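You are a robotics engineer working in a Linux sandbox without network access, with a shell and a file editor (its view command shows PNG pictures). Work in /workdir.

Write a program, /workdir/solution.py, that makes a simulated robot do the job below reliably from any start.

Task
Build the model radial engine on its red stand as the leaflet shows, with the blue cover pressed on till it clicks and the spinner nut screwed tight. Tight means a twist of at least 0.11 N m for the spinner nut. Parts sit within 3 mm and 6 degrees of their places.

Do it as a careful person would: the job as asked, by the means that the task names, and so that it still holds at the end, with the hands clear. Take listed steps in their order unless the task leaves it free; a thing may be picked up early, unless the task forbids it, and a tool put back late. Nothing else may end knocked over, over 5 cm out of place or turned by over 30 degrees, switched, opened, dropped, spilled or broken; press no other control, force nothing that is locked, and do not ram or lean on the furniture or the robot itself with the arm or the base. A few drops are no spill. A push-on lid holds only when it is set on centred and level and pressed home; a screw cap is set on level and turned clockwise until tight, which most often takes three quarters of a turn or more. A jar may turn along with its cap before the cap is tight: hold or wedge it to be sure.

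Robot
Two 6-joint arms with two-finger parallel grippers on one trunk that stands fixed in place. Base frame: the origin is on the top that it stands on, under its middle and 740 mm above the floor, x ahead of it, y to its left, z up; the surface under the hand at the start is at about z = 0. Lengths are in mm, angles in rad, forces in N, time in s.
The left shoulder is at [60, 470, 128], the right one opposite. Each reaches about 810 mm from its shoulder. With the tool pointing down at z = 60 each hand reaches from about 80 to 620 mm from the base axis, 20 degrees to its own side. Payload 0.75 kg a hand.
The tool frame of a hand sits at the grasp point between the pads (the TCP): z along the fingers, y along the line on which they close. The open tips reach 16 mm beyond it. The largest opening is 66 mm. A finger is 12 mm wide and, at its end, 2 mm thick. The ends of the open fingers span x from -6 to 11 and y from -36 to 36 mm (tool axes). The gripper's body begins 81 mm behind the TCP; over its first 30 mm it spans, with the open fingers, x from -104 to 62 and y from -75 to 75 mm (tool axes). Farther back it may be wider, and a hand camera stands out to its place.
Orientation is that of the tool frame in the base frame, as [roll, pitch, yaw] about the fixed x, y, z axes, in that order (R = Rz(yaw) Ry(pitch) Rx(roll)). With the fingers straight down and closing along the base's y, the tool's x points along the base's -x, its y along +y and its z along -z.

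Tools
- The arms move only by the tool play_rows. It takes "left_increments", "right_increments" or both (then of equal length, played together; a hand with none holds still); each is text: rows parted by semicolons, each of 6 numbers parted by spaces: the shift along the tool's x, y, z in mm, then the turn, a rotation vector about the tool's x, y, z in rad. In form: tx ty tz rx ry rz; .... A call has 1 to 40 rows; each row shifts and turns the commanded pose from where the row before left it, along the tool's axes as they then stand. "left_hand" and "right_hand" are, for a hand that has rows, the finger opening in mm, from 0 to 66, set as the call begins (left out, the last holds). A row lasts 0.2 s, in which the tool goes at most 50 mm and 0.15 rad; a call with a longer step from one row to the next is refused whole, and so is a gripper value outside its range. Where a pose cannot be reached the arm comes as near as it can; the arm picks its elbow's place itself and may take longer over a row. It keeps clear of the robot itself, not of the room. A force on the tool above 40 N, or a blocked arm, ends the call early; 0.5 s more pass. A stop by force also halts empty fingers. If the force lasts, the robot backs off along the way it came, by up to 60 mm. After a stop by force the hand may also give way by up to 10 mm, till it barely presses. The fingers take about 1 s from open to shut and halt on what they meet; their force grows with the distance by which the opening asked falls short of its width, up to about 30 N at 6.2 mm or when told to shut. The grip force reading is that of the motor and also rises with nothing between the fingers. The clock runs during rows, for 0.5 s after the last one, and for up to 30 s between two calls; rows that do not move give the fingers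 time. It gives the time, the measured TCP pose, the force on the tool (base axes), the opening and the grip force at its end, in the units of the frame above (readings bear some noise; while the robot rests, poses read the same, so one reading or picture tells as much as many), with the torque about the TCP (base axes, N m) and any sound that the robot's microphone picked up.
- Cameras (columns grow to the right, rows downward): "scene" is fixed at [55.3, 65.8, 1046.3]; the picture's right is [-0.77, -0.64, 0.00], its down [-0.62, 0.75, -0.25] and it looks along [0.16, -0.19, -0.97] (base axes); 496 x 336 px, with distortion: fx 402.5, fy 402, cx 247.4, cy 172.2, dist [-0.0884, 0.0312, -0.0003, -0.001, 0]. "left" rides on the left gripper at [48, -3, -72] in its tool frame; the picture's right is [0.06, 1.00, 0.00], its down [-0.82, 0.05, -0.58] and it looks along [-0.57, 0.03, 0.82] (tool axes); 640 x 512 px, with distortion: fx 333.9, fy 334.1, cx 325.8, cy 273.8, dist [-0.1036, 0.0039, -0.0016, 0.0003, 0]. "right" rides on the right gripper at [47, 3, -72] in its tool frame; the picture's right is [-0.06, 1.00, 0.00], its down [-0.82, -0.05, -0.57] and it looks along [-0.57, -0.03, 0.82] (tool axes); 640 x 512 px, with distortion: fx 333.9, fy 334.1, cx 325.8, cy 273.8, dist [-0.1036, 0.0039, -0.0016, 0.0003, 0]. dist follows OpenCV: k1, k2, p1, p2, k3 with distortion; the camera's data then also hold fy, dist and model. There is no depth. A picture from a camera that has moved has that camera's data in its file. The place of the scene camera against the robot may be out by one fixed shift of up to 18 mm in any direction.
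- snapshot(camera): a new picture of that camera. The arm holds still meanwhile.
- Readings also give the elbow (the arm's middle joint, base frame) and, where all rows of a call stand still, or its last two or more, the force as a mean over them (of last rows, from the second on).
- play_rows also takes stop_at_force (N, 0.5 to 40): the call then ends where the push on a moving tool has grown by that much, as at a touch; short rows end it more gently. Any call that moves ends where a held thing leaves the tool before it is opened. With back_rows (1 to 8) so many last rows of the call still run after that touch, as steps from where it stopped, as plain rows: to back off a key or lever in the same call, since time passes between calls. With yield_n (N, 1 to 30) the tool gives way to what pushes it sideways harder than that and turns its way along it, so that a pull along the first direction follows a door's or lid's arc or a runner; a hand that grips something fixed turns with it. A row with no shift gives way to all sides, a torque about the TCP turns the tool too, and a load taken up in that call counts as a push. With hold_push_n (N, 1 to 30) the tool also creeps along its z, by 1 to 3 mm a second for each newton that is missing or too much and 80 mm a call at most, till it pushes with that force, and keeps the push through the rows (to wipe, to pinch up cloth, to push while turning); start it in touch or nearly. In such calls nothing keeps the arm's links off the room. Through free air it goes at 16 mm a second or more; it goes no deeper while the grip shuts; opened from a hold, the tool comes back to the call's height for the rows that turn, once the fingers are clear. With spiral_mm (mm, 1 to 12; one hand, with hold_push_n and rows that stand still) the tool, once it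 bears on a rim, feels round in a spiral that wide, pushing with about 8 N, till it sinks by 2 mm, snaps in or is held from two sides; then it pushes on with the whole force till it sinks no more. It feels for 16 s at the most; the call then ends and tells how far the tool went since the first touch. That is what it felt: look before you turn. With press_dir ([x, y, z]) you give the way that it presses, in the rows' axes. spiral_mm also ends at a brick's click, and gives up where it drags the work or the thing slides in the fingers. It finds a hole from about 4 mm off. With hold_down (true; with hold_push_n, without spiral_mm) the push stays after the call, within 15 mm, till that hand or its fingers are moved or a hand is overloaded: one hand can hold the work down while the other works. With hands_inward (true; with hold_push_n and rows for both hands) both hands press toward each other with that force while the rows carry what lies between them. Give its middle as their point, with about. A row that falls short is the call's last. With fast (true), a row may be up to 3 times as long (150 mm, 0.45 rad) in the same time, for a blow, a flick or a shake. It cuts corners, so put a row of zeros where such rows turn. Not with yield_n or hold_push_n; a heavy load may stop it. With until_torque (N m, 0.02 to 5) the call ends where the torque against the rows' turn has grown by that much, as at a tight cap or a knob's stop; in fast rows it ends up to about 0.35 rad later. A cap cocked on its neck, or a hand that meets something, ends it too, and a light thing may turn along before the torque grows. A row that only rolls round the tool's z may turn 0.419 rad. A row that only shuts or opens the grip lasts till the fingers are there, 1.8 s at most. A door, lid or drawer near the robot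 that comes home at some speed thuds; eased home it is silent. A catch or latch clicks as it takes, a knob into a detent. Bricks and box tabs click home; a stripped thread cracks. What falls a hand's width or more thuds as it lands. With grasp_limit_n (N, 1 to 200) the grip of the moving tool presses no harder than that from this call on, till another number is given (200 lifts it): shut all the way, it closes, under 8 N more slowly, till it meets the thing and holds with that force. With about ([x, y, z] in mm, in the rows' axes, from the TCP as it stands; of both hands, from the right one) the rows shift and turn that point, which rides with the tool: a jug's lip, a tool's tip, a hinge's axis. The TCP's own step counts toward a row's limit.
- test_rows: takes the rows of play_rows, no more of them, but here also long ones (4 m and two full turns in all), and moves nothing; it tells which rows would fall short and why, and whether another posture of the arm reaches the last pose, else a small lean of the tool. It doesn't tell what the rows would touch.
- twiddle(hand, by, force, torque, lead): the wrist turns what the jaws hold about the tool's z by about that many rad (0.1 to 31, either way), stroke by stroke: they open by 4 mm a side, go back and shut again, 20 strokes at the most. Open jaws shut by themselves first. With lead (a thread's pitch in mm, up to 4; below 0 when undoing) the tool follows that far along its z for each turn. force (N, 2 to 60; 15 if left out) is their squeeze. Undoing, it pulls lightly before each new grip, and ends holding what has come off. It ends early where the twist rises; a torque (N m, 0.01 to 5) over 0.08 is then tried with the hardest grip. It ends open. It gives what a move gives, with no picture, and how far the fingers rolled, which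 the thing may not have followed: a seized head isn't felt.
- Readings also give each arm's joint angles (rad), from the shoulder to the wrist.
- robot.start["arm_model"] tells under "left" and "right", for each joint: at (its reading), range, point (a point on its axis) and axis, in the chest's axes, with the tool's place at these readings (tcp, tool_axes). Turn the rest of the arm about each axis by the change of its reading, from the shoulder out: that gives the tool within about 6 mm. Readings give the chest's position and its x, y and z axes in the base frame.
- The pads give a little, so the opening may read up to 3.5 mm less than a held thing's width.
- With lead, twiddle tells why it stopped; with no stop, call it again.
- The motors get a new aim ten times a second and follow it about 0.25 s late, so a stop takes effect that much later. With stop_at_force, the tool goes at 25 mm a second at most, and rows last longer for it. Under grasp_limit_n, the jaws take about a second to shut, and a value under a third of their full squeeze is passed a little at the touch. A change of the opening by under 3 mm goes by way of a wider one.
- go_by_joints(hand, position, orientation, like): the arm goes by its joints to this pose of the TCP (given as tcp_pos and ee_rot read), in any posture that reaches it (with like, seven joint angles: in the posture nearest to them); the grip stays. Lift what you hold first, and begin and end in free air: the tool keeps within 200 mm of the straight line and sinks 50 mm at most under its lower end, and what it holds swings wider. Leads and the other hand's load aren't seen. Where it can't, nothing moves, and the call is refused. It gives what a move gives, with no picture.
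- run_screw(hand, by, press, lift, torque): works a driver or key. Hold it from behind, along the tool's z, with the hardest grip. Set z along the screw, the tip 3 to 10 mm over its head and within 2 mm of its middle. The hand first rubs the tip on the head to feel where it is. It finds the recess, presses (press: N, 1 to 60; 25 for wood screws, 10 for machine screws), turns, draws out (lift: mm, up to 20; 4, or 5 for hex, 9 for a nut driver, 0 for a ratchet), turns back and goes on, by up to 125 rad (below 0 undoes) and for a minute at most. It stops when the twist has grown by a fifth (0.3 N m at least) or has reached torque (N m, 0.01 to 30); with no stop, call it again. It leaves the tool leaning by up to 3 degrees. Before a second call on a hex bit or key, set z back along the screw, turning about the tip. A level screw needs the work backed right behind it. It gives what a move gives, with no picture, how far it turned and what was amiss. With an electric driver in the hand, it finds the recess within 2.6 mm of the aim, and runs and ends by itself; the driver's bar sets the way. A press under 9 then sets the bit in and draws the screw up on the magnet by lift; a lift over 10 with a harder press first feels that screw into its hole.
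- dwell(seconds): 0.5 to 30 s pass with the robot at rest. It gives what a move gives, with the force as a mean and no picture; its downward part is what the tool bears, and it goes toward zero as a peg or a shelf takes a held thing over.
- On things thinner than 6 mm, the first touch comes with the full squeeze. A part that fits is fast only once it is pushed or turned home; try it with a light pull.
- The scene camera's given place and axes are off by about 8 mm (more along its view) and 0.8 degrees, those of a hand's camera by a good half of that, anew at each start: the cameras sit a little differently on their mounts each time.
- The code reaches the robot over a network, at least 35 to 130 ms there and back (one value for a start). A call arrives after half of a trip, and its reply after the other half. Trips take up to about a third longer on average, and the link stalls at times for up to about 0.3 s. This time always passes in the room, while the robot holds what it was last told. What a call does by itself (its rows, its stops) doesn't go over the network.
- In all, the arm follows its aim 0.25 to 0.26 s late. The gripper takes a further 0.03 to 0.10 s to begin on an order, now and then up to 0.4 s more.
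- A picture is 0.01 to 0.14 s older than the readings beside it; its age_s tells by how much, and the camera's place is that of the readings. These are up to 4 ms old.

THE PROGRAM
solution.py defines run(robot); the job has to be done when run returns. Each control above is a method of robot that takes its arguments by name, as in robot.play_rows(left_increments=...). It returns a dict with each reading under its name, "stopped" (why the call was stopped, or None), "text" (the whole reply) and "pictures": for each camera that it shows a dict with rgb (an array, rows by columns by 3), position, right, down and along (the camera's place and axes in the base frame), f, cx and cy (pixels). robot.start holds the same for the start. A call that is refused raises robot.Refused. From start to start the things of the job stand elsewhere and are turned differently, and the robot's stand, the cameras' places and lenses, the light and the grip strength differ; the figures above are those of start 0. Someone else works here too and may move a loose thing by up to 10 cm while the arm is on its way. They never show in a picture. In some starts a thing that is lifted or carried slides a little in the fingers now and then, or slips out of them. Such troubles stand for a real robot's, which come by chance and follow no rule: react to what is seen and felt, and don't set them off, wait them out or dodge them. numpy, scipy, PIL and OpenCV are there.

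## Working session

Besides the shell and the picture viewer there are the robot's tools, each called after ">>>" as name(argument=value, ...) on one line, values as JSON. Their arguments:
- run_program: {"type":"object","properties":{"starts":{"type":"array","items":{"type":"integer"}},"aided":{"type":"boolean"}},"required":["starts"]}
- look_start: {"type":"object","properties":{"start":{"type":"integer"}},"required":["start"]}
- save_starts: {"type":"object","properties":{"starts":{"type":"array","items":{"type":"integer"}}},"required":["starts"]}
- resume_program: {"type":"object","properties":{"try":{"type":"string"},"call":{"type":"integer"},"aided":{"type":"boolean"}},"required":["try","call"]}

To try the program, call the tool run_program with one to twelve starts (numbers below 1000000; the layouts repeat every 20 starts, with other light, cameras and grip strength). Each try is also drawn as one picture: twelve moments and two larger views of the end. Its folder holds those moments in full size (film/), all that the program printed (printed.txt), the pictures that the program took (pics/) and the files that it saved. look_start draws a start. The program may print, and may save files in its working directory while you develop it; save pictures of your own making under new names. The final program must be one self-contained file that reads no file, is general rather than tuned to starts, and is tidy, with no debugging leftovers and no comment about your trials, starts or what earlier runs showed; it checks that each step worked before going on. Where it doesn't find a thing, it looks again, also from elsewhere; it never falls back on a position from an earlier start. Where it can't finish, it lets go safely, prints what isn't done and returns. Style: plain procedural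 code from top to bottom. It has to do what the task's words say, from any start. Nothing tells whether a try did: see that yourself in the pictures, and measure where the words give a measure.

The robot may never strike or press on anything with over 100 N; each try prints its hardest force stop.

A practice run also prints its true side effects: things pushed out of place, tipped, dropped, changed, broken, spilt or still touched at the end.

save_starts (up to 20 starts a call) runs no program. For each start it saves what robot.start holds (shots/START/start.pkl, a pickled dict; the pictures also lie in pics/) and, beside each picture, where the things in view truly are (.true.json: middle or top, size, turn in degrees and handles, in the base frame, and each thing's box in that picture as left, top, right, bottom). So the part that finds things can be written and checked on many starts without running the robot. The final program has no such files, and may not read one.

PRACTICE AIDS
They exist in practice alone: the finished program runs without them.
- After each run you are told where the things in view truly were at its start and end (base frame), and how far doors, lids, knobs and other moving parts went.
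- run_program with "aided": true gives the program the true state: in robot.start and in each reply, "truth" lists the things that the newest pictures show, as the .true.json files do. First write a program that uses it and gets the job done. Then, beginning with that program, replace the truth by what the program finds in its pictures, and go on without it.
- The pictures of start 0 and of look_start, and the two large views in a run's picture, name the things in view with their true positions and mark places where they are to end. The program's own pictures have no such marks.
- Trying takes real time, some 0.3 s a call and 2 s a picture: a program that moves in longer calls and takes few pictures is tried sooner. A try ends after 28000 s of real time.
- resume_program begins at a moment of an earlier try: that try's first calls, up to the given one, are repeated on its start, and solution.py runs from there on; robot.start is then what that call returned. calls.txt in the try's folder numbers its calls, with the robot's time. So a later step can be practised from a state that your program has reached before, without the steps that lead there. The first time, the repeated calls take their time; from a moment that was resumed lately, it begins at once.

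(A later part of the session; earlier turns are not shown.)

```bash
cd /workdir; cat build.sh; wc -l src/*.py; cat src/10_math.py src/20_motion.py
```

```text
#!/bin/bash
# build.sh main.py ... -> debug build with those files; build.sh final -> clean build
cd /workdir/src
if [ "$1" = final ]; then cat [0-9]*.py | grep -v '# DBG' > ../solution.py
else cat [0-9]*.py dbg.py "$@" > ../solution.py; fi
python3 -m py_compile ../solution.py && wc -l ../solution.py
  153 src/10_math.py
  182 src/15_shapes.py
  208 src/20_motion.py
  102 src/25_world.py
  182 src/30_camera.py
   95 src/40_fit.py
  171 src/50_find.py
  188 src/55_survey.py
  198 src/60_plan.py
  225 src/70_handle.py
   35 src/80_start.py
   23 src/90_run.py
   65 src/dbg.py
 1827 total
from itertools import product
from types import SimpleNamespace as Bag

import cv2
import numpy as np
from scipy.ndimage import map_coordinates
from scipy.optimize import least_squares
from scipy.spatial import ConvexHull
from scipy.spatial.transform import Rotation

DEG = np.pi / 180
UP = np.array([0., 0., 1.])
S = Bag()
RANDOM = np.random.default_rng(0)


class Trouble(Exception):
    """A step did not work out."""


# ---------------------------------------------------------------- poses (4 x 4, mm)

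def pose(R=np.eye(3), p=(0, 0, 0)):
    T = np.zeros(np.broadcast_shapes(np.shape(R)[:-2], np.shape(p)[:-1]) + (4, 4))
    T[..., :3, :3], T[..., :3, 3], T[..., 3, 3] = R, p, 1
    return T


def shift(x=0., y=0., z=0.):
    return pose(p=(x, y, z))


def turn(x=0., y=0., z=0.):
    return pose(cv2.Rodrigues(np.array([x, y, z], float))[0])


def inv(T):
    R = np.swapaxes(T[..., :3, :3], -1, -2)
    return pose(R, -(R @ T[..., :3, 3:])[..., 0])


def rotvec(R):
    return Rotation.from_matrix(R[..., :3, :3]).as_rotvec()


def apply(T, X):
    """Points moved by one pose, or a row of points for each of many poses."""
    return np.asarray(X, float) @ np.swapaxes(T[..., :3, :3], -1, -2) + (T[:3, 3] if T.ndim == 2 else T[..., None, :3, 3])


def nudged(T, d):
    """T shifted by d[:3] and turned about its own origin by d[3:], both in outer axes."""
    return pose(Rotation.from_rotvec(d[..., 3:]).as_matrix() @ T[..., :3, :3], T[..., :3, 3] + d[..., :3])


def difference(A, B):
    """The d with nudged(B, d) = A."""
    return np.concatenate([(A - B)[..., :3, 3], rotvec(A @ inv(B))], -1)


def norm(v):
    return np.linalg.norm(v, axis=-1)


def unit(v):
    return v / np.maximum(norm(v), 1e-9)[..., None]


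def wrap(a, period=2 * np.pi):
    return (a + period / 2) % period - period / 2


def heading(T):
    return np.arctan2(T[..., 1, 0], T[..., 0, 0])


def tilt(T):
    return np.arccos(np.clip(T[..., 2, 2], -1, 1))


def circle(radius, z, n=24):
    a = np.arange(n) * 2 * np.pi / n
    return np.c_[radius * np.cos(a), radius * np.sin(a), np.full(n, float(z))]


def upright(yaw=0., lean=0.):
    """Tool pointing down with its camera looking towards yaw; lean > 0 makes the view steeper."""
    return turn(z=yaw) @ turn(y=np.pi + lean)


# ---------------------------------------------------------------- arm kinematics

SHOULDER = np.array([60., 470., 128.])
UPPER, CRANK, FOREARM, TOOL = 300., 59.5, 300., 199.75
LOWEST = np.array([-2.95, -1.7, .42, -2.9, .25, -2.95])
HIGHEST = np.array([2.95, 1.15, 2.9, 2.9, 2.13, 2.95])


def hinge(angle, i, j):
    R = np.zeros(np.shape(angle) + (3, 3)) + np.eye(3)
    R[..., i, i] = R[..., j, j] = np.cos(angle)
    R[..., j, i], R[..., i, j] = np.sin(angle), -np.sin(angle)
    return R


def forward(arm, q):
    """Tool pose in the base frame for one set of joint angles or for many."""
    q = np.moveaxis(np.asarray(q, float), -1, 0)
    R = hinge(q[0], 0, 1) @ hinge(q[1], 2, 0)
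    p = arm.shoulder + R @ [CRANK, 0, UPPER]
    R = R @ hinge(q[2], 2, 0)
    p = p + R[..., 2] * FOREARM
    R = R @ hinge(q[3], 0, 1) @ hinge(q[4], 2, 0) @ hinge(q[5], 0, 1)
    return pose(R, p + R[..., 2] * TOOL)


def inverse(arm, T):
    """Joint angles for tool poses in the base frame; a stretched arm where they are too far."""
    x, y, z = np.moveaxis(T[..., :3, 3] - T[..., :3, 2] * TOOL - arm.shoulder, -1, 0)
    upper, crank = np.hypot(UPPER, CRANK), np.arctan2(CRANK, UPPER)
    bend = np.arccos(np.clip((x * x + y * y + z * z - upper ** 2 - FOREARM ** 2) / (2 * upper * FOREARM), -1, 1))
    waist, elbow = np.arctan2(y, x), bend + crank
    lift = np.arctan2(np.hypot(x, y), z) - crank - np.arctan2(FOREARM * np.sin(bend), upper + FOREARM * np.cos(bend))
    M = np.swapaxes(hinge(waist, 0, 1) @ hinge(lift + elbow, 2, 0), -1, -2) @ T[..., :3, :3]
    return np.stack([waist, lift, elbow, np.arctan2(M[..., 1, 2], M[..., 0, 2]),
                     np.arccos(np.clip(M[..., 2, 2], -1, 1)), np.arctan2(M[..., 2, 1], -M[..., 2, 0])], -1)


def stretch(q):
    """Horizontal distance from shoulder to wrist, in metres."""
    q = np.asarray(q)
    return (UPPER * np.sin(q[..., 1]) + CRANK * np.cos(q[..., 1])
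            + FOREARM * np.sin(q[..., 1] + q[..., 2])) / 1000


def joint_errors(arm, q):
    """What the true joint angles have beyond their readings."""
    return arm.zero + arm.drift + np.multiply.outer(stretch(q) - .45, [0, arm.flex, 0, 0, 0, 0])


def tool_at(arm, q=None):
    """True tool pose in the work frame, whose origin lies under the middle of the stand."""
    q = arm.q if q is None else np.asarray(q)
    return arm.base @ forward(arm, q + joint_errors(arm, q))


def joints_for(arm, T):
    q = inverse(arm, inv(arm.base) @ T)
    return q - joint_errors(arm, q - arm.zero)


def in_range(q):
    return np.all((q >= LOWEST) & (q <= HIGHEST), -1)


# ---------------------------------------------------------------- moving

OPEN = 66.
STIFFNESS = np.array([43, 265, 227, 10, 37, 10]) * 1e3  # N mm a radian


def call(control, **args):
    reply = getattr(S.robot, control)(**args)
    take_readings(reply)
    return reply


def read_pose(reply, name):
    return pose(Rotation.from_euler('xyz', reply[name + '_ee_rot']).as_matrix(), reply[name + '_tcp_pos'])


def take_readings(reply):
    for arm in S.arms:
        if arm.name + '_tcp_pos' in reply:
            arm.q = inverse(arm, read_pose(reply, arm.name))
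            arm.width = reply[arm.name + '_grip_width']
            arm.squeeze = reply[arm.name + '_finger_force']
    if any(sound in str(reply.get('heard')) for sound in ('snap', 'click')):
        S.clicks += 1


def friction_band(arm, q):
    """Reading minus command at which each joint starts to move up (row 0) or down (row 1)."""
    load = stretch(q)
    return arm.band + 1e-3 * np.array([[-2.5, -11 + 30 * load, -3, -3, -3.5, -4],
                                       [2.5, 8 + 62 * load, 17, 3, 3.5, 4]])


def lag_for(arm, q, motion):
    """The lag of joints that move by motion; the middle of the band for those that hardly do."""
    low, high = friction_band(arm, q)
    return (low + high) / 2 - np.clip(motion / 1.2e-3, -1, 1) * (high - low) / 2


def learn_friction(arm, way):
    """After a slow move in free air each joint that went up or down lags by the edge of its band."""
    band, lag = friction_band(arm, arm.q), arm.q - arm.aim
    for row, sign in enumerate((1, -1)):
        surprise = np.clip(lag - band[row], -.008, .008)
        arm.band[row] += .35 * surprise * ((way == sign) | (surprise * sign < 0))
    arm.band += np.outer([-.5, .5], np.maximum(.002 - np.diff(friction_band(arm, arm.q), axis=0)[0], 0))


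def as_text(rows):
    return '; '.join(' '.join('%.5f' % v for v in row) for row in rows)


def went_through(arm, reply, aim):
    """Note the command that a move has left. False if the robot cut the move short."""
    cut = reply['stopped'] or any('out of reach' in key for key in reply)
    arm.aim = arm.q.copy() if cut else aim
    arm.aim_known = arm.aim_known and not cut
    if arm.load and arm.width < arm.load.gap - 7:
        raise Trouble('the %s slipped out of the fingers' % arm.load.kind.name)
    return not cut


def play(arm, aims, grip=None, rest=0, **options):
    """Command the joint angles in aims, a row each."""
    if not len(aims):
        aims, rest = [arm.aim], rest - 1
    aims = np.array(list(aims) + [aims[-1]] * rest)
    for first in range(0, len(aims), 40):
        part = aims[first:first + 40]
        T = forward(arm, np.vstack([arm.aim, part]))
        steps = [inv(a) @ b for a, b in zip(T, T[1:])]
        args = {arm.name + '_increments': as_text(np.r_[s[:3, 3], rotvec(s)] for s in steps)}
        if grip is not None and first == 0:
            args[arm.name + '_hand'] = arm.grip = float(np.clip(grip, 0, OPEN))
        if not went_through(arm, call('play_rows', **args, **options), part[-1]):
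            return False
    return True


def steer(arm, aim):
    """In free air: command joint angles absolutely, which is more exact than rows are."""
    aim = np.clip(aim, LOWEST - .08, HIGHEST + .06)
    T = forward(arm, aim)
    like = np.insert(aim * [-arm.side, 1, 1, -arm.side, 1, -arm.side], 2, 0)
    try:
        reply = call('go_by_joints', hand=arm.name, position=T[:3, 3].tolist(), like=like.tolist(),
                     orientation=Rotation.from_matrix(T[:3, :3]).as_euler('xyz').tolist())
    except S.robot.Refused:
        dbg('REFUSED', __import__('sys').exc_info()[1])  # DBG
        return play(arm, between(arm, arm.aim, aim), rest=1)
    arm.aim_known = True
    return went_through(arm, reply, aim)


def between(arm, a, b, step=36., swing=.125):
    """Joint angles from a to b, close enough together to be a row each."""
    for n in range(1, 200):
        path = np.linspace(a, b, n + 1)
        T = forward(arm, path)
        if (norm(np.diff(T[:, :3, 3], axis=0)).max() <= step
                and norm(rotvec(np.swapaxes(T[:-1], 1, 2) @ T[1:])).max() <= swing):
            return list(path[1:])


def follow(arm, path, grip=None, rest=0, **options):
    """Go through joint angles, leading each joint by its friction."""
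    ahead = np.diff(np.vstack([arm.q, path]), axis=0)
    ahead = ahead + np.vstack([ahead[1:], ahead[-1:]])
    aims = []
    for q, motion in zip(path, ahead):
        aims += between(arm, aims[-1] if aims else arm.aim, q - lag_for(arm, q, motion), 49, .148)
    return play(arm, aims, grip, rest, **options)


def glide(arm, T, step=10., grip=None, rest=1, free=True):
    """Move the tool along a straight line, step mm a row."""
    start, before = tool_at(arm), arm.q
    d = difference(T, start)
    n = int(max(norm(d[:3]) / step, norm(d[3:]) / .08)) + 1
    path = [joints_for(arm, nudged(start, d * (i + 1) / n)) for i in range(n)]
    path = np.clip(path, LOWEST - [.08, .08, .12, .08, .1, .08], HIGHEST + .05)
    done = follow(arm, path, grip, rest)
    if done and free and n > 2:
        last = path[-1] - path[-3]
        learn_friction(arm, np.sign(last) * (np.abs(last) > .005) * ((arm.q - before) * np.sign(last) > .005))
    return done


def jacobian(arm, point=(0, 0, 0)):
    """How a point of the tool shifts and turns with each joint."""
    T = tool_at(arm, arm.q + np.vstack([np.zeros(6), 1e-5 * np.eye(6)])) @ shift(*point)
    return np.array([difference(moved, T[0]) for moved in T[1:]]).T * 1e5


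def inch(arm, motion):
    """In free air: move some joints a little, and take the pull off the others so that they stay."""
    before, way = arm.q, np.sign(motion)
    lead, lag = lag_for(arm, before, way), arm.q - arm.aim
    lead = np.where((lag - lead) * way < 0, np.clip(lag, lead - .006, lead + .006), lead)
    done = steer(arm, before + motion - lead)
    if done:
        learn_friction(arm, way * ((arm.q - before) * way > .003))
    return done


def relax(arm):
    """Take the pull off all joints."""
    play(arm, between(arm, arm.aim, arm.q - lag_for(arm, arm.q, 0)), rest=1)


def settle(arm, T, across, along, angle, point=FINGERTIP, tries=4):
    """Bring a point of the tool to where T puts it, with as few of the large joints as will do."""
    scale = np.r_[1, 1, .5, 25, 25, 25]
    for _ in range(tries):
        miss = difference(T @ shift(*point), tool_at(arm) @ shift(*point))
        if norm(miss[:2]) < across and abs(miss[2]) < along and norm(miss[3:]) < angle:
            return
        J = jacobian(arm, point)
        miss[2] *= abs(miss[2]) > .8 * along
        for joints in ([3, 4, 5], [1, 3, 4, 5], [0, 1, 3, 4, 5], [1, 2, 3, 4, 5], range(6)):
            motion = np.zeros(6)
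            motion[joints] = np.linalg.lstsq((J * scale[:, None])[:, joints], miss * scale, rcond=None)[0]
            left = miss - J @ motion
            if norm(left[:2]) < .6 * across and abs(left[2]) < .6 * along and norm(left[3:]) < .8 * angle:
                break
        if not inch(arm, np.clip(motion, -.12, .12) * (np.abs(motion) > .0012)):
            return
    dbg('   unsettled', difference(T @ shift(*point), tool_at(arm) @ shift(*point)) / [1, 1, 1, DEG, DEG, DEG])  # DBG


def line_up(arm, point, target, across):
    """Turn the wrist till the shoulder alone would swing a point of the tool through target.
    The wrist's joints move in small jerks, so each is tried until it lands well and then left alone."""
    for attempt in range(14):
        J = jacobian(arm, point)[:3, [1, 3, 4]]
        wrist = np.linalg.solve(J, target - apply(tool_at(arm), point))[1:]
        off = np.abs(wrist) * norm(J[:2, 1:].T) > across * (1 + attempt / 14)
        if not off.any() and attempt:
            break
        inch(arm, np.r_[0, 0, 0, np.clip(wrist, -.04, .04) * off, 0])
    dbg('   lined up', attempt, wrist * norm(J[:2, 1:].T))  # DBG


def swing(arm, point, depth):
    """Lower a point of the tool, or raise it, by the shoulder alone; the other joints stay stuck."""
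    path = arm.q + np.outer(np.linspace(0, 1, int(abs(depth) / 2.5) + 2)[1:], [0, -depth / jacobian(arm, point)[2, 1], 0, 0, 0, 0])
    return follow(arm, path, rest=2)


def plunge(arm, T, point=(0, 0, 0), step=2.5):
    """A short way down or up to T by the shoulder, while the wrist keeps a point of the tool on its line."""
    joints, motion = [1, 3, 4, 5], np.zeros(6)
    miss = difference(T @ shift(*point), tool_at(arm) @ shift(*point))
    motion[joints] = np.linalg.solve(jacobian(arm, point)[[0, 1, 2, 5]][:, joints], miss[[0, 1, 2, 5]])
    return follow(arm, arm.q + np.outer(np.linspace(0, 1, int(abs(miss[2]) / step) + 2)[1:], np.clip(motion, -.1, .1)), rest=2)


def set_grip(arm, width, rest=3, **options):
    play(arm, [], width, rest, **options)


def bear_down(arm, force, point=(0, 0, 0), rest=2):
    """Press a point of the tool down with about this many newtons, by the shoulder; the other joints only stand firm."""
    torque = jacobian(arm, point)[2] * -force
    aim = arm.q - lag_for(arm, arm.q, np.array([0, .01, 0, 0, 0, 0]) * (force > 0)) + torque / STIFFNESS * [0, 1, 1, 1, 1, 0]
    return play(arm, np.linspace(arm.aim, aim, 3)[1:], rest=rest)
```

```bash
cd /workdir; cat src/15_shapes.py src/25_world.py src/30_camera.py
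```

```text
# ---------------------------------------------------------------- shapes

SECTOR = 2 * np.pi / 7
SHAFT_TOP = 135.
FAR = 14.


def solid(corners, triangles, distance, paint, T=np.eye(4)):
    """A piece of a shape: its mesh, wound outwards, its signed distance and its colour."""
    return Bag(corners=apply(T, corners), triangles=np.array(triangles), paint=paint,
               distance=lambda X: distance(apply(inv(T), X)))


def hull(corners, paint, T=np.eye(4)):
    corners = np.array(corners, float)
    convex = ConvexHull(corners)
    planes, triangles = convex.equations, convex.simplices
    a, b, c = corners[triangles.T]
    inwards = np.sum(np.cross(b - a, c - a) * planes[:, :3], 1) < 0
    triangles = np.where(inwards[:, None], triangles[:, ::-1], triangles)
    return solid(corners, triangles, lambda X: (X @ planes[:, :3].T + planes[:, 3]).max(-1), paint, T)


def prism(outline, low, high, paint, T=np.eye(4)):
    return hull([(x, y, z) for x, y, *_ in outline for z in (low, high)], paint, T)


def box(xs, ys, zs, paint, T=np.eye(4)):
    return prism([(x, y) for x in xs for y in ys], *zs, paint, T)


def lathe(profile, paint, T=np.eye(4)):
    """A body turned about z; its profile of (r, z) runs anticlockwise."""
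    a = np.array(profile, float)
    b = np.roll(a, -1, 0)
    n = int(np.clip(12 * np.sqrt(a[:, 0].max()), 16, 80))
    i, j = [m.ravel() for m in np.mgrid[:len(a), :n]]
    quads = np.c_[i * n + j, i * n + (j + 1) % n, (i + 1) % len(a) * n + (j + 1) % n, (i + 1) % len(a) * n + j]

    def distance(X):
        p = np.stack([np.hypot(X[..., 0], X[..., 1]) + 1e-6, X[..., 2]], -1)
        nearest, inside = np.inf, False
        for c, d in zip(a, b - a):
            e = p - c
            if c[0] or d[0]:
                nearest = np.minimum(nearest, norm(e - np.clip(e @ d / (d @ d), 0, 1)[..., None] * d))
            inside = inside ^ (((e[..., 1] >= 0) != (e[..., 1] >= d[1])) & ((e[..., 0] * d[1] - e[..., 1] * d[0]) * d[1] < 0))
        return np.where(inside, -nearest, nearest)

    return solid(np.vstack([circle(r, z, n) for r, z in a]), np.vstack([quads[:, :3], quads[:, [0, 2, 3]]]), distance, paint, T)


def tube(inner, outer, low, high, paint, T=np.eye(4)):
    return lathe([(inner, low), (outer, low), (outer, high), (inner, high)], paint, T)


def rod(a, b, radius, paint):
    d = np.array(b, float) - a
    return tube(0, radius, 0, norm(d), paint, shift(*a) @ turn(z=np.arctan2(d[1], d[0])) @ turn(y=np.arccos(unit(d)[2])))


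def spread(weights, count):
    """count indices, spread evenly over the weights, and how far into its own weight each one lies."""
    total = np.cumsum(weights)
    at = (np.arange(count) + .5) * total[-1] / count
    index = np.searchsorted(total, at)
    return index, (total[index] - at) / weights[index]


def skin_and_edges(piece, density):
    """Points on the faces (point, normal) and on the edges (point, direction, both faces' normals)."""
    a, b, c = piece.corners[piece.triangles.T]
    area = norm(np.cross(b - a, c - a)) / 2
    normals, real = unit(np.cross(b - a, c - a)), np.nonzero(area > 1e-6)[0]
    i, u = spread(area, int(area.sum() * density) + 8)
    u, v = np.sqrt(u)[:, None], (np.arange(len(i)) * .618034 % 1)[:, None]
    skin = np.stack([a[i] + u * ((1 - v) * (b - a)[i] + v * (c - a)[i]), normals[i]], 1)
    owner = {(t[k], t[k - 1]): f for f, t in zip(real, piece.triangles[real].tolist()) for k in range(3)}
    m, n, f, g = np.array([(m, n, f, owner[n, m]) for (m, n), f in owner.items()
                           if m < n and (n, m) in owner and normals[f] @ normals[owner[n, m]] < .9999]).T
    d = piece.corners[n] - piece.corners[m]
    i, u = spread(norm(d), int(norm(d).sum() * np.sqrt(density)) + 8)
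    return skin, np.stack([piece.corners[m[i]] + u[:, None] * d[i], unit(d[i]), normals[f[i]], normals[g[i]]], 1)


def shape(pieces, density=.6, headings=1, **facts):
    """Pieces joined: points on the faces and edges that lie bare, and a grid of signed distances."""
    corners = np.vstack([p.corners for p in pieces])
    low = np.floor(corners.min(0) - FAR)
    field = np.full(np.int32(corners.max(0) + FAR + 2 - low), FAR, np.float32)
    for p in pieces:
        cells = tuple(slice(int(a), int(b)) for a, b in zip(p.corners.min(0) - FAR - low, p.corners.max(0) + FAR + 1 - low))
        field[cells] = np.minimum(field[cells], p.distance(np.moveaxis(np.mgrid[cells], 0, -1) + low))

    skins, edges, paints = [], [], []
    for piece in pieces:
        def bare(X):
            return np.min([p.distance(X) for p in pieces if p is not piece] + [np.ones(len(X))], 0) > .02

        skin, edge = skin_and_edges(piece, density)
        X, _, a, b = np.moveaxis(edge, 1, 0)
        X, aside = X + .1 * unit(a + b), .3 * unit(a - b) * (np.sum(a * b, 1) < .9)[:, None]
        skins.append(skin[bare(skin[:, 0] + .3 * skin[:, 1])])
        edges.append(edge[bare(X + aside) & bare(X - aside)])
        paints += [piece.paint] * len(skins[-1])
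    skin, normals = np.moveaxis(np.vstack(skins), 1, 0)
    return Bag(field=field, low=low, skin=skin, normals=normals, paints=np.array(paints), edges=np.vstack(edges),
               corners=corners[ConvexHull(corners).vertices], radius=norm(corners).max(), middle=(corners.min(0) + corners.max(0)) / 2,
               headings=headings, **facts)


def distance_to(kind, X):
    """Signed distance from points in a shape's own frame to that shape, FAR at the most."""
    return map_coordinates(kind.field, np.moveaxis(X - kind.low, -1, 0), order=1, cval=FAR)


def cylinder_pieces():
    pieces = [box((-28.6, -24.4), (-8, 8), (-9, 8.8), 'steel'), box((-24.6, -17.9), (-5.1, 5.1), (-9, 8.8), 'steel'),
              tube(0, 11.5, -18.1, 10.6, 'black', turn(y=np.pi / 2)), box((10.6, 22.4), (-12.2, 12.2), (-12, 11.6), 'steel')]
    for s in (-1, 1):
        pieces += [box((18.9, 28), (4 * s, 10.5 * s), (5.6, 16), 'black'), rod((-17.7, 3 * s, 13.4), (21, 7.5 * s, 15), .8, 'steel')]
    return pieces


def crankcase_pieces():
    pieces = [lathe([(0, 11), (70, 11), (70, 20), (67, 23), (0, 23)], 'red'), tube(0, 33, 43, 48, 'steel'), tube(0, 20, 23, 43, 'black'),
              prism(circle(24.3 / np.cos(SECTOR / 2), 0, 7), 47, 67, 'steel', turn(z=SECTOR / 2)),
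              tube(0, 5, 66, 106, 'steel'), tube(0, 3, 105, SHAFT_TOP, 'steel')]
    for k in range(7):
        pieces.append(prism([(24, 9), (31.9, 9), (29.8, 14.4), (26.9, 19.3), (22, 13.1)], 47, 67, 'steel', turn(z=k * SECTOR)))
        pieces += [box((30, 32.5), (6 * s, 9.2 * s), (47, 67), 'steel', turn(z=k * SECTOR)) for s in (-1, 1)]
    for k in (.5, 2.5, 4.5, 5.5):
        pieces += [box((43, 63), (-4, 4), (22, 33), 'black', turn(z=k * SECTOR)), box((43, 50), (-4, 4), (22, 44), 'black', turn(z=k * SECTOR))]
    return pieces


def propeller_pieces():
    stations = [(10, 7, 4.5, 30), (35, 9, 3.5, 28), (70, 13, 2.5, 20), (105, 11, 1.8, 14), (126, 6, 1.2, 11), (134, 1, .6, 10)]
    sections = [apply(shift(x, 0, 6) @ turn(x=pitch * DEG) @ turn(y=np.pi / 2), circle(1, 0, 12) * [thick, wide, 0])
                for x, wide, thick, pitch in stations]
    return [tube(3.3, 12.5, 0, 12, 'wood')] + [hull(np.vstack(pair), 'wood', turn(z=a)) for pair in zip(sections, sections[1:]) for a in (0, np.pi)]


def make_kinds():
    """The kit. Round parts have their origin in the middle of their underside."""
    level, flipped = [np.eye(4)], [turn(x=np.pi)]
    on_side = [turn(z=a * DEG) @ turn(y=np.pi / 2) for a in range(0, 360, 30)]
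    rolls = [[turn(z=a) @ turn(x=roll * DEG) for a in (0, np.pi)] for roll in (0, 90, -90, 180)]
    cover = [(5.3, 0), (31.9, 0), (31.9, 6.8), (15.9, 7), (15.9, 18.6), (14.9, 19.6), (5.3, 19.6)]
    housing = [(5.2, 0), (16.4, 0), (16.1, 5), (15, 10), (12.8, 14.5), (10.1, 18), (5.2, 18)]
    nut = [(0, 0), (12.8, 0), (12.8, 10.2), (11.3, 10.2), (10.8, 13), (9.2, 17.5), (5.5, 21.8), (2, 23.7), (0, 24)]
    kinds = Bag(
        fingertips=shape([hull((FINGER[:2].reshape(-1, 3) + [0, 33, 0]) * [1, side, 1], 'black') for side in (-1, 1)], name='fingertips'),
        crankcase=shape(crankcase_pieces(), .4, name='crankcase'),
        exhaust=shape([lathe(circle(5, 0, 20)[:, :2] + [56.5, 5], 'copper')], .3, name='exhaust ring', lies=level, odd_lies=[]),
        cylinder=shape(cylinder_pieces(), name='finned cylinder', headings=12, lies=sum(rolls[:3], []),
                       odd_lies=rolls[3] + [turn(z=a * DEG) @ turn(y=-np.pi / 2) for a in range(0, 360, 30)]),
        cover=shape([lathe(cover, 'blue')], name='blue cover', lies=level, odd_lies=flipped),
        ignition=shape([tube(16.9, 22.4, 0, 9.5, 'brass')], name='ignition ring', lies=level, odd_lies=[]),
        housing=shape([lathe(housing, 'steel')], name='gear housing', lies=level, odd_lies=flipped + on_side),
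        propeller=shape(propeller_pieces(), .3, name='wooden propeller', headings=45, lies=level, odd_lies=[]),
        spacer=shape([tube(3.9, 11.4, 0, 8, 'black')], name='hub spacer', lies=level, odd_lies=on_side[:6]),
        nut=shape([lathe(nut, 'brass')], name='spinner nut', lies=level, odd_lies=on_side))
    kinds.housing.paints[np.abs(kinds.housing.normals[:, 2]) < .9] = 'shiny'
    return kinds


FINGERTIP = np.array([3.1, 0, 16])
FINGER = np.array([[(x, y, z) for x in xs for y in ys] for xs, ys, z in (
    ((-1.9, 8.1), (.2, 1.8), 16), ((-9.3, 13.5), (1.8, 11.4), -9), ((-24, 24), (4, 28), -50), ((-30, 30), (5, 40), -81))], float)


def make_hand():
    """Points on a finger, and on the gripper's body and the wrist, in tool axes."""
    tip, root = hull(FINGER[:2].reshape(-1, 3), ''), hull(FINGER[1:].reshape(-1, 3), '')
    finger = [skin_and_edges(piece, density)[which][:, 0]
              for piece, which, density in ((tip, 0, .1), (tip, 1, .3), (root, 0, .012), (root, 1, .02))]
    body = [box((-45, 30), (-75, 75), (-111, -81), ''), box((30, 64), (-22, 22), (-110, -68), ''),
            box((-120, -45), (-32, 32), (-145, -92), ''), box((-45, 45), (-40, 40), (-240, -111), '')]
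    return np.vstack(finger), np.vstack([points[:, 0] for piece in body for points in skin_and_edges(piece, .004)])


# ---------------------------------------------------------------- keeping clear

MAT = 11.
BOARD = np.array([[-178., -280.], [102., 280.]])
LEAFLET_FOOT, LEAFLET_SPAN, LEAFLET_LEAN = 118., 225., 26 * DEG
POLE_RADIUS = 48.


def off_board(X):
    """Signed distance from the board's outline."""
    d = np.abs(X[..., :2] - BOARD.mean(0)) - np.diff(BOARD, axis=0)[0] / 2
    return norm(np.maximum(d, 0)) + np.minimum(d.max(-1), 0)


def above_ground(X):
    out, up = off_board(X), X[..., 2] - MAT
    return np.minimum(X[..., 2], np.where((out > 0) & (up > 0), np.hypot(out, up), np.maximum(out, up)))


def off_furniture(X, stand):
    """Distance from the leaflet behind the board, the robot's pole and the arms' bases."""
    x, y, z = np.moveaxis(X, -1, 0)
    leaflet = np.maximum((LEAFLET_FOOT - x) * np.cos(LEAFLET_LEAN) + z * np.sin(LEAFLET_LEAN), np.abs(y) - LEAFLET_SPAN)
    pole = np.hypot(x + stand[0], y + stand[1]) - POLE_RADIUS + np.clip(z - 50, 0, 12)
    r = np.hypot(x + stand[0] - SHOULDER[0], np.abs(y + stand[1]) - SHOULDER[1])
    return np.minimum.reduce([leaflet, pole, np.maximum(r - 102, z - 20), np.maximum(r - 62, z - 175)])


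def off_things(X, but=()):
    """Distance from points to the nearest thing that isn't in a hand."""
    d = np.full(X.shape[:-1], FAR)
    for thing in S.things:
        if thing.pose is not None and not thing.held and not any(thing is other for other in but):
            near = norm(X - thing.pose[:3, 3]) < thing.kind.radius + FAR
            if near.any():
                d[near] = np.minimum(d[near], distance_to(thing.kind, apply(inv(thing.pose), X[near])))
    return d


def fingers(width):
    one = S.finger + [0, width / 2, 0]
    return np.vstack([one, one * [1, -1, 1]])


def clearance(arm, T, width, load=None, but=()):
    """Least distance of the hand and its load from everything, for each tool pose in T. The ground counts as nearer, for its pegs."""
    points = [fingers(width), S.body]
    if load:
        points.append(apply(load.in_hand, load.kind.skin[::len(load.kind.skin) // 300 + 1]))
    X = apply(T, np.vstack(points))
    height = above_ground(X)
    return np.minimum.reduce([height, 3 + height / 4, off_furniture(X, arm.stand), off_things(X, but)]).min(-1)


def within_reach(arm, T, q):
    return in_range(q) & (q[..., 2] > .6) & (np.abs(q[..., 5]) < 2.75) & ((T[..., 1, 3] + arm.stand[1]) * arm.side > -190)


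def free_way(arm, a, b, width, care):
    """Whether the hand stays clear between two postures; near them it may be as close to things as it is there."""
    T = tool_at(arm, [a] + between(arm, a, b, 12, .1))
    ends = clearance(arm, T[[0, -1]], width, arm.load)
    moved = np.r_[0, np.cumsum(norm(np.diff(apply(T, [(0, 0, 16), (-80, 0, -90)]), axis=0)).max(1))]
    margin = np.minimum(12 * care, np.minimum(ends[0] + .2 * care * moved, ends[1] + .2 * care * (moved[-1] - moved)) - 1.5)
    return all(np.all(clearance(arm, T[k::4], width, arm.load) >= margin[k::4]) for k in range(min(4, len(T))))


def outlets(arm, q, width, care):
    """A posture, and the roomy ones that it leads to by raising the arm, drawing it in or swinging it aside."""
    steps = np.array([(0, -.05, 0), (0, -.11, 0), (0, -.2, 0), (0, -.35, 0), (0, -.25, .2), (0, -.5, .35), (0, -.75, .5),
                      (0, -.1, -.25), (.15, -.15, 0), (-.15, -.15, 0)])
    return [q] + [p for p in q + np.c_[steps, 0 * steps] if np.all(p[1:3] > LOWEST[1:3]) and p[2] < HIGHEST[2]
                  and clearance(arm, tool_at(arm, p), width, arm.load) > 10 * care and free_way(arm, q, p, width, care)]


def route(arm, goal, width):
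    """Postures on a free way to goal; None if there is none."""
    if free_way(arm, arm.q, goal, width, 1):
        return [arm.q, goal]
    for care in (1, .4):
        ways = [[arm.q, a, b, goal] for b, a in product(outlets(arm, goal, width, care), outlets(arm, arm.q, width, care))]
        for way in sorted(ways, key=lambda way: norm(np.diff(way, axis=0)[:, :3]).sum()):
            if free_way(arm, way[1], way[2], width, care):
                return way
    return None


def travel(arm, goal, grip=None):
    """Go through free air to the joint angles of goal."""
    for _ in range(3):
        if not arm.aim_known:
            inch(arm, np.zeros(6))
        stops = route(arm, goal, arm.width if grip is None else max(grip, arm.width))
        if stops is None:
            raise Trouble('no free way for the %s hand' % arm.name)
        pace = (22., .1) if arm.load else (36., .125)
        path = [q for a, b in zip(stops, stops[1:]) if np.any(a != b) for q in between(arm, a, b, *pace)]
        if follow(arm, path or [goal], grip, 1):
            return
    raise Trouble('the %s arm was stopped on its way' % arm.name)


# ---------------------------------------------------------------- pictures and the mat's grid

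GRID = np.array([2., 0.])
STAND_RADIUS, STAND_TOP = 70., 23.


def camera_pose(picture):
    u, _, vt = np.linalg.svd(np.array([picture['right'], picture['down'], picture['along']], float).T)
    return pose(u @ vt, picture['position'])


def project(pic, X, camera=None):
    Y = apply(inv(pic.camera if camera is None else camera), X)
    depth = np.maximum(Y[..., 2], 1e-3)
    x, y = Y[..., 0] / depth, Y[..., 1] / depth
    k1, k2, p1, p2 = pic.dist[:4]
    r2 = np.minimum(x * x + y * y, 3.)
    g = 1 + k1 * r2 + k2 * r2 * r2
    xy = np.stack([x * g + 2 * p1 * x * y + p2 * (r2 + 2 * x * x), y * g + p1 * (r2 + 2 * y * y) + 2 * p2 * x * y], -1)
    return np.clip(xy * np.diag(pic.K)[:2] + pic.K[:2, 2], -5e3, 5e3)


def rays(pic, uv):
    xy = cv2.undistortPointsIter(np.float64(uv).reshape(-1, 1, 2), pic.K, pic.dist, None, None, (3, 20, 1e-7))
    return np.c_[xy.reshape(-1, 2), np.ones(len(xy))]


def sample(image, uv, outside=0):
    """Values of an image at pixel positions of any shape."""
    flat = np.float32(uv).reshape(-1, 2)
    padded = np.pad(flat, ((0, 256 - len(flat) % 256), (0, 0))).reshape(-1, 256, 2)
    values = cv2.remap(image, padded, None, cv2.INTER_LINEAR, borderValue=(outside,) * 4)
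    return values.reshape((-1,) + image.shape[2:])[:len(flat)].reshape(uv.shape[:-1] + image.shape[2:])


def green(pic):
    """Mask of the mat's colour."""
    r, g, b = cv2.split(cv2.GaussianBlur(np.float32(pic.rgb), (0, 0), 1.5) + 4)
    return np.float32((g > 1.22 * r) & (g > 1.04 * b) & (b > .55 * g) & (g > 16))


def grid_lines(pic):
    """Rays to points on the mat's lines, and the normals of the planes through camera and line."""
    G = cv2.GaussianBlur(np.log(pic.rgb @ np.float32([.4, .35, .25]) + 8), (0, 0), 1.1)
    gx, gy = cv2.Sobel(G, -1, 1, 0, scale=1 / 8), cv2.Sobel(G, -1, 0, 1, scale=1 / 8)
    xx, xy, yy = [cv2.GaussianBlur(cv2.Sobel(G, -1, a, b, scale=1 / 4), (0, 0), .6) for a, b in ((2, 0), (1, 1), (0, 2))]
    spread = np.hypot((xx - yy) / 2, xy)
    ridge = spread - (xx + yy) / 2
    a = .5 * np.arctan2(-2 * xy, yy - xx)
    nx, ny = np.cos(a), np.sin(a)
    t = (gx * nx + gy * ny) / np.maximum(ridge, 1e-6)
    ok = (cv2.erode(green(pic), np.ones((7, 7))) > 0) & (np.abs(t) < .55) & (ridge > 0) & (spread > .33 * ridge)
    if ok.sum() < 300:
        return None
    ok &= ridge > max(np.percentile(ridge[ok], 45), .004)
    v, u = [i[::ok.sum() // 3500 + 1] for i in np.nonzero(ok)]
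    if len(u) < 150:
        return None
    c2, s2 = [cv2.GaussianBlur(m * spread * (ridge > 0), (0, 0), 2.2)[v, u] for m in (yy - xx, -2 * xy)]
    a = .5 * np.arctan2(s2, c2)
    uv = np.c_[u + (t * nx)[v, u], v + (t * ny)[v, u]]
    r = rays(pic, uv)
    return r, unit(np.cross(r, rays(pic, uv + np.c_[-np.sin(a), np.cos(a)])))


def lock_on_grid(r, axis, camera, span):
    """Fit the camera so that each ray meets a line of the 10 mm grid, from a small patch outwards."""
    index, height = np.arange(len(r)), camera[2, 3] - MAT
    D = r @ camera[:3, :3].T
    G = D[:, :2] / -D[:, 2:]
    away = norm(G - G[np.argmin(norm(G - np.median(G, 0)))]) * height
    patch = max(np.percentile(away, 20), 25)
    near = np.exp(-(away / patch) ** 2)
    heights = height + np.arange(-span, span + .1)
    Z = np.array([np.exp(.2j * np.pi * np.outer(heights, G[axis == a, a])) @ near[axis == a] for a in (0, 1)])
    best = np.argmax(np.abs(Z).sum(0))
    first = T = pose(camera[:3, :3], np.r_[GRID - np.angle(Z[:, best]) * 5 / np.pi, heights[best] + MAT])
    for grow, soft in zip((.8, .8, 1, 1.2, 1.5, 2, 2.5, 3.5, 5, 9, 9, 9), (2, 1.5, 1.5, 1.5, 1.5, 1.2, 1.2, 1, .8, .6, .5, .4)):
        D = r @ T[:3, :3].T
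        depth = (MAT - T[2, 3]) / np.minimum(D[:, 2], -.05)
        V = D * depth[:, None]
        e = wrap(T[axis, 3] + V[index, axis] - GRID[axis], 10)
        A = np.eye(3)[axis]
        A[:, 2] = -V[index, axis] / V[:, 2]
        J = np.c_[A, np.cross(V, A)]
        blur = norm(A) * depth / 150
        W = np.exp(-(away / patch / grow) ** 2) / (1 + (e / soft / np.maximum(blur, .8)) ** 2) ** 2 / blur ** 2
        P = np.diag([.01, .01, .01, 1e4, 1e4, 1e4]) / grow ** 2
        H = (J.T * W) @ J + P
        T = nudged(T, -np.linalg.solve(H, (J.T * W) @ e + P @ difference(T, first)))
    T[:2, 3] += 10 * np.round((camera - T)[:2, 3] / 10)
    return Bag(camera=T, share=np.mean(np.abs(e) < np.clip(.5 * blur, .5, 1.2)), weight=H / .6 ** 2)


def camera_from_grid(pic, rough):
    """Camera pose from the mat's lines, but for whole squares; None where they don't tell it."""
    lines = grid_lines(pic)
    if lines is None:
        return None
    r, normals = lines
    T = pic.camera
    for soft in (.15, .1, .06, .05, .04, .04, 0) if rough else (0,):
        N = normals @ T[:3, :3].T
        along = (np.abs(N[:, 1]) < np.abs(N[:, 0])).astype(int)
        e = N[np.arange(len(N)), along]
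        if soft:
            J, W = np.cross(N, np.eye(3)[along]), 1 / (1 + (e / soft) ** 2) ** 2
            w = np.linalg.solve((J.T * W) @ J + .3 * np.eye(3), (J.T * W) @ e + .3 * difference(T, pic.camera)[3:])
            T = nudged(T, np.r_[0, 0, 0, -w])
    keep = (np.abs(e) < .17) & (r @ T[2, :3] < -.3)
    if min(np.sum(keep & (along == 0)), np.sum(keep & (along == 1))) < 80:
        return None
    best = None
    for w in [np.zeros(3)] + (list(np.r_[np.eye(3), -np.eye(3)] * .03) if rough else []):
        fit = lock_on_grid(r[keep], 1 - along[keep], nudged(T, np.r_[0, 0, 0, w]), 35 if rough else 4)
        best = fit if best is None or fit.share > best.share else best
        if best.share > .8:
            break
    return best if best.share > .62 else None


def squares_off(pic, camera, reach):
    """By how many mm, in whole squares, the mat lies off along x and y, and how plainly; below 0 if it fits nowhere."""
    x, y = np.mgrid[-211.25 - reach:140 + reach:2.5, -311.25 - reach:312 + reach:2.5]
    X = np.stack([x, y, np.full(x.shape, MAT)], -1)
    to, uv = camera[:3, 3] - X, project(pic, X, camera)
    votes = (sample(green(pic), uv) - .5) * (sample(pic.free, uv) > 0) * (unit(to)[..., 2] > .5)
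    behind_stand = np.minimum(norm(X[..., :2]), norm((X + to * (STAND_TOP - MAT - 2) / to[..., 2:])[..., :2])) < STAND_RADIUS
    cut = slice(int(reach / 2.5), -int(reach / 2.5))
    mat = ((off_board(X) < 0) & ~behind_stand)[cut, cut]
    score = cv2.matchTemplate(np.float32(votes), np.float32(mat), cv2.TM_CCORR)[::4, ::4]
    best = np.array(np.unravel_index(score.argmax(), score.shape))
    leads = np.array([np.diff(np.sort(score.max(axis))[-2:])[0] for axis in (1, 0)])
    squares = (best * 10. - reach) * (leads > 10)
    stray = np.sum((votes > 0) & (off_board(X - np.r_[squares, 0]) > 4)) / (np.sum(votes > 0) + 1)
    dbg('squares', squares, leads.round(), round(stray, 3))  # DBG
    return squares, leads * (stray < .008) - (stray >= .008)


def past_fingers(arm, width):
    """Mask of the pixels that the fingers leave free."""
    free = np.ones(arm.lens.size, np.uint8)
    for points in np.split(fingers(width), 2):
        points = points[apply(inv(arm.mount), points)[:, 2] > 8]
        cv2.fillConvexPoly(free, cv2.convexHull(np.int32(project(arm.lens, points, arm.mount))), 0)
    return cv2.erode(free, np.ones((7, 7)))


def snapshot(arm):
    """A picture of a hand's camera, placed by the arm's model."""
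    call('dwell', seconds=.5)
    picture = call('snapshot', camera=arm.name)['pictures'][arm.name]
    pic = Bag(rgb=np.uint8(picture['rgb']), K=arm.lens.K, dist=arm.lens.dist, q=arm.q, width=arm.width)
    place_by_model(arm, pic)
    keep(arm, pic)  # DBG
    return pic


def place_by_model(arm, pic):
    arm.drift = np.zeros(6)
    pic.camera, pic.mount, pic.free = tool_at(arm, pic.q) @ arm.mount, arm.mount, past_fingers(arm, pic.width)


def place_by_grid(arm, pic):
    """Correct a picture's camera pose by the grid, and with it the arm's model nearby."""
    fit = camera_from_grid(pic, False)
    if fit:
        d = difference(fit.camera, pic.camera)
        d = np.linalg.solve(fit.weight + np.diag(1 / np.array([1, 1, 1, .004, .004, .004]) ** 2), fit.weight @ d)
        pic.grid = np.r_[d[:3], d[3:] / DEG]  # DBG
        if norm(d[:3]) < 4.5 and norm(d[3:]) < 1.5 * DEG:
            pic.camera = nudged(pic.camera, d)
            arm.drift = np.clip(joints_for(arm, pic.camera @ inv(arm.mount)) - pic.q, -.06, .06)


def look(arm):
    pic = snapshot(arm)
    place_by_grid(arm, pic)
    develop(arm, pic)
    return pic
```

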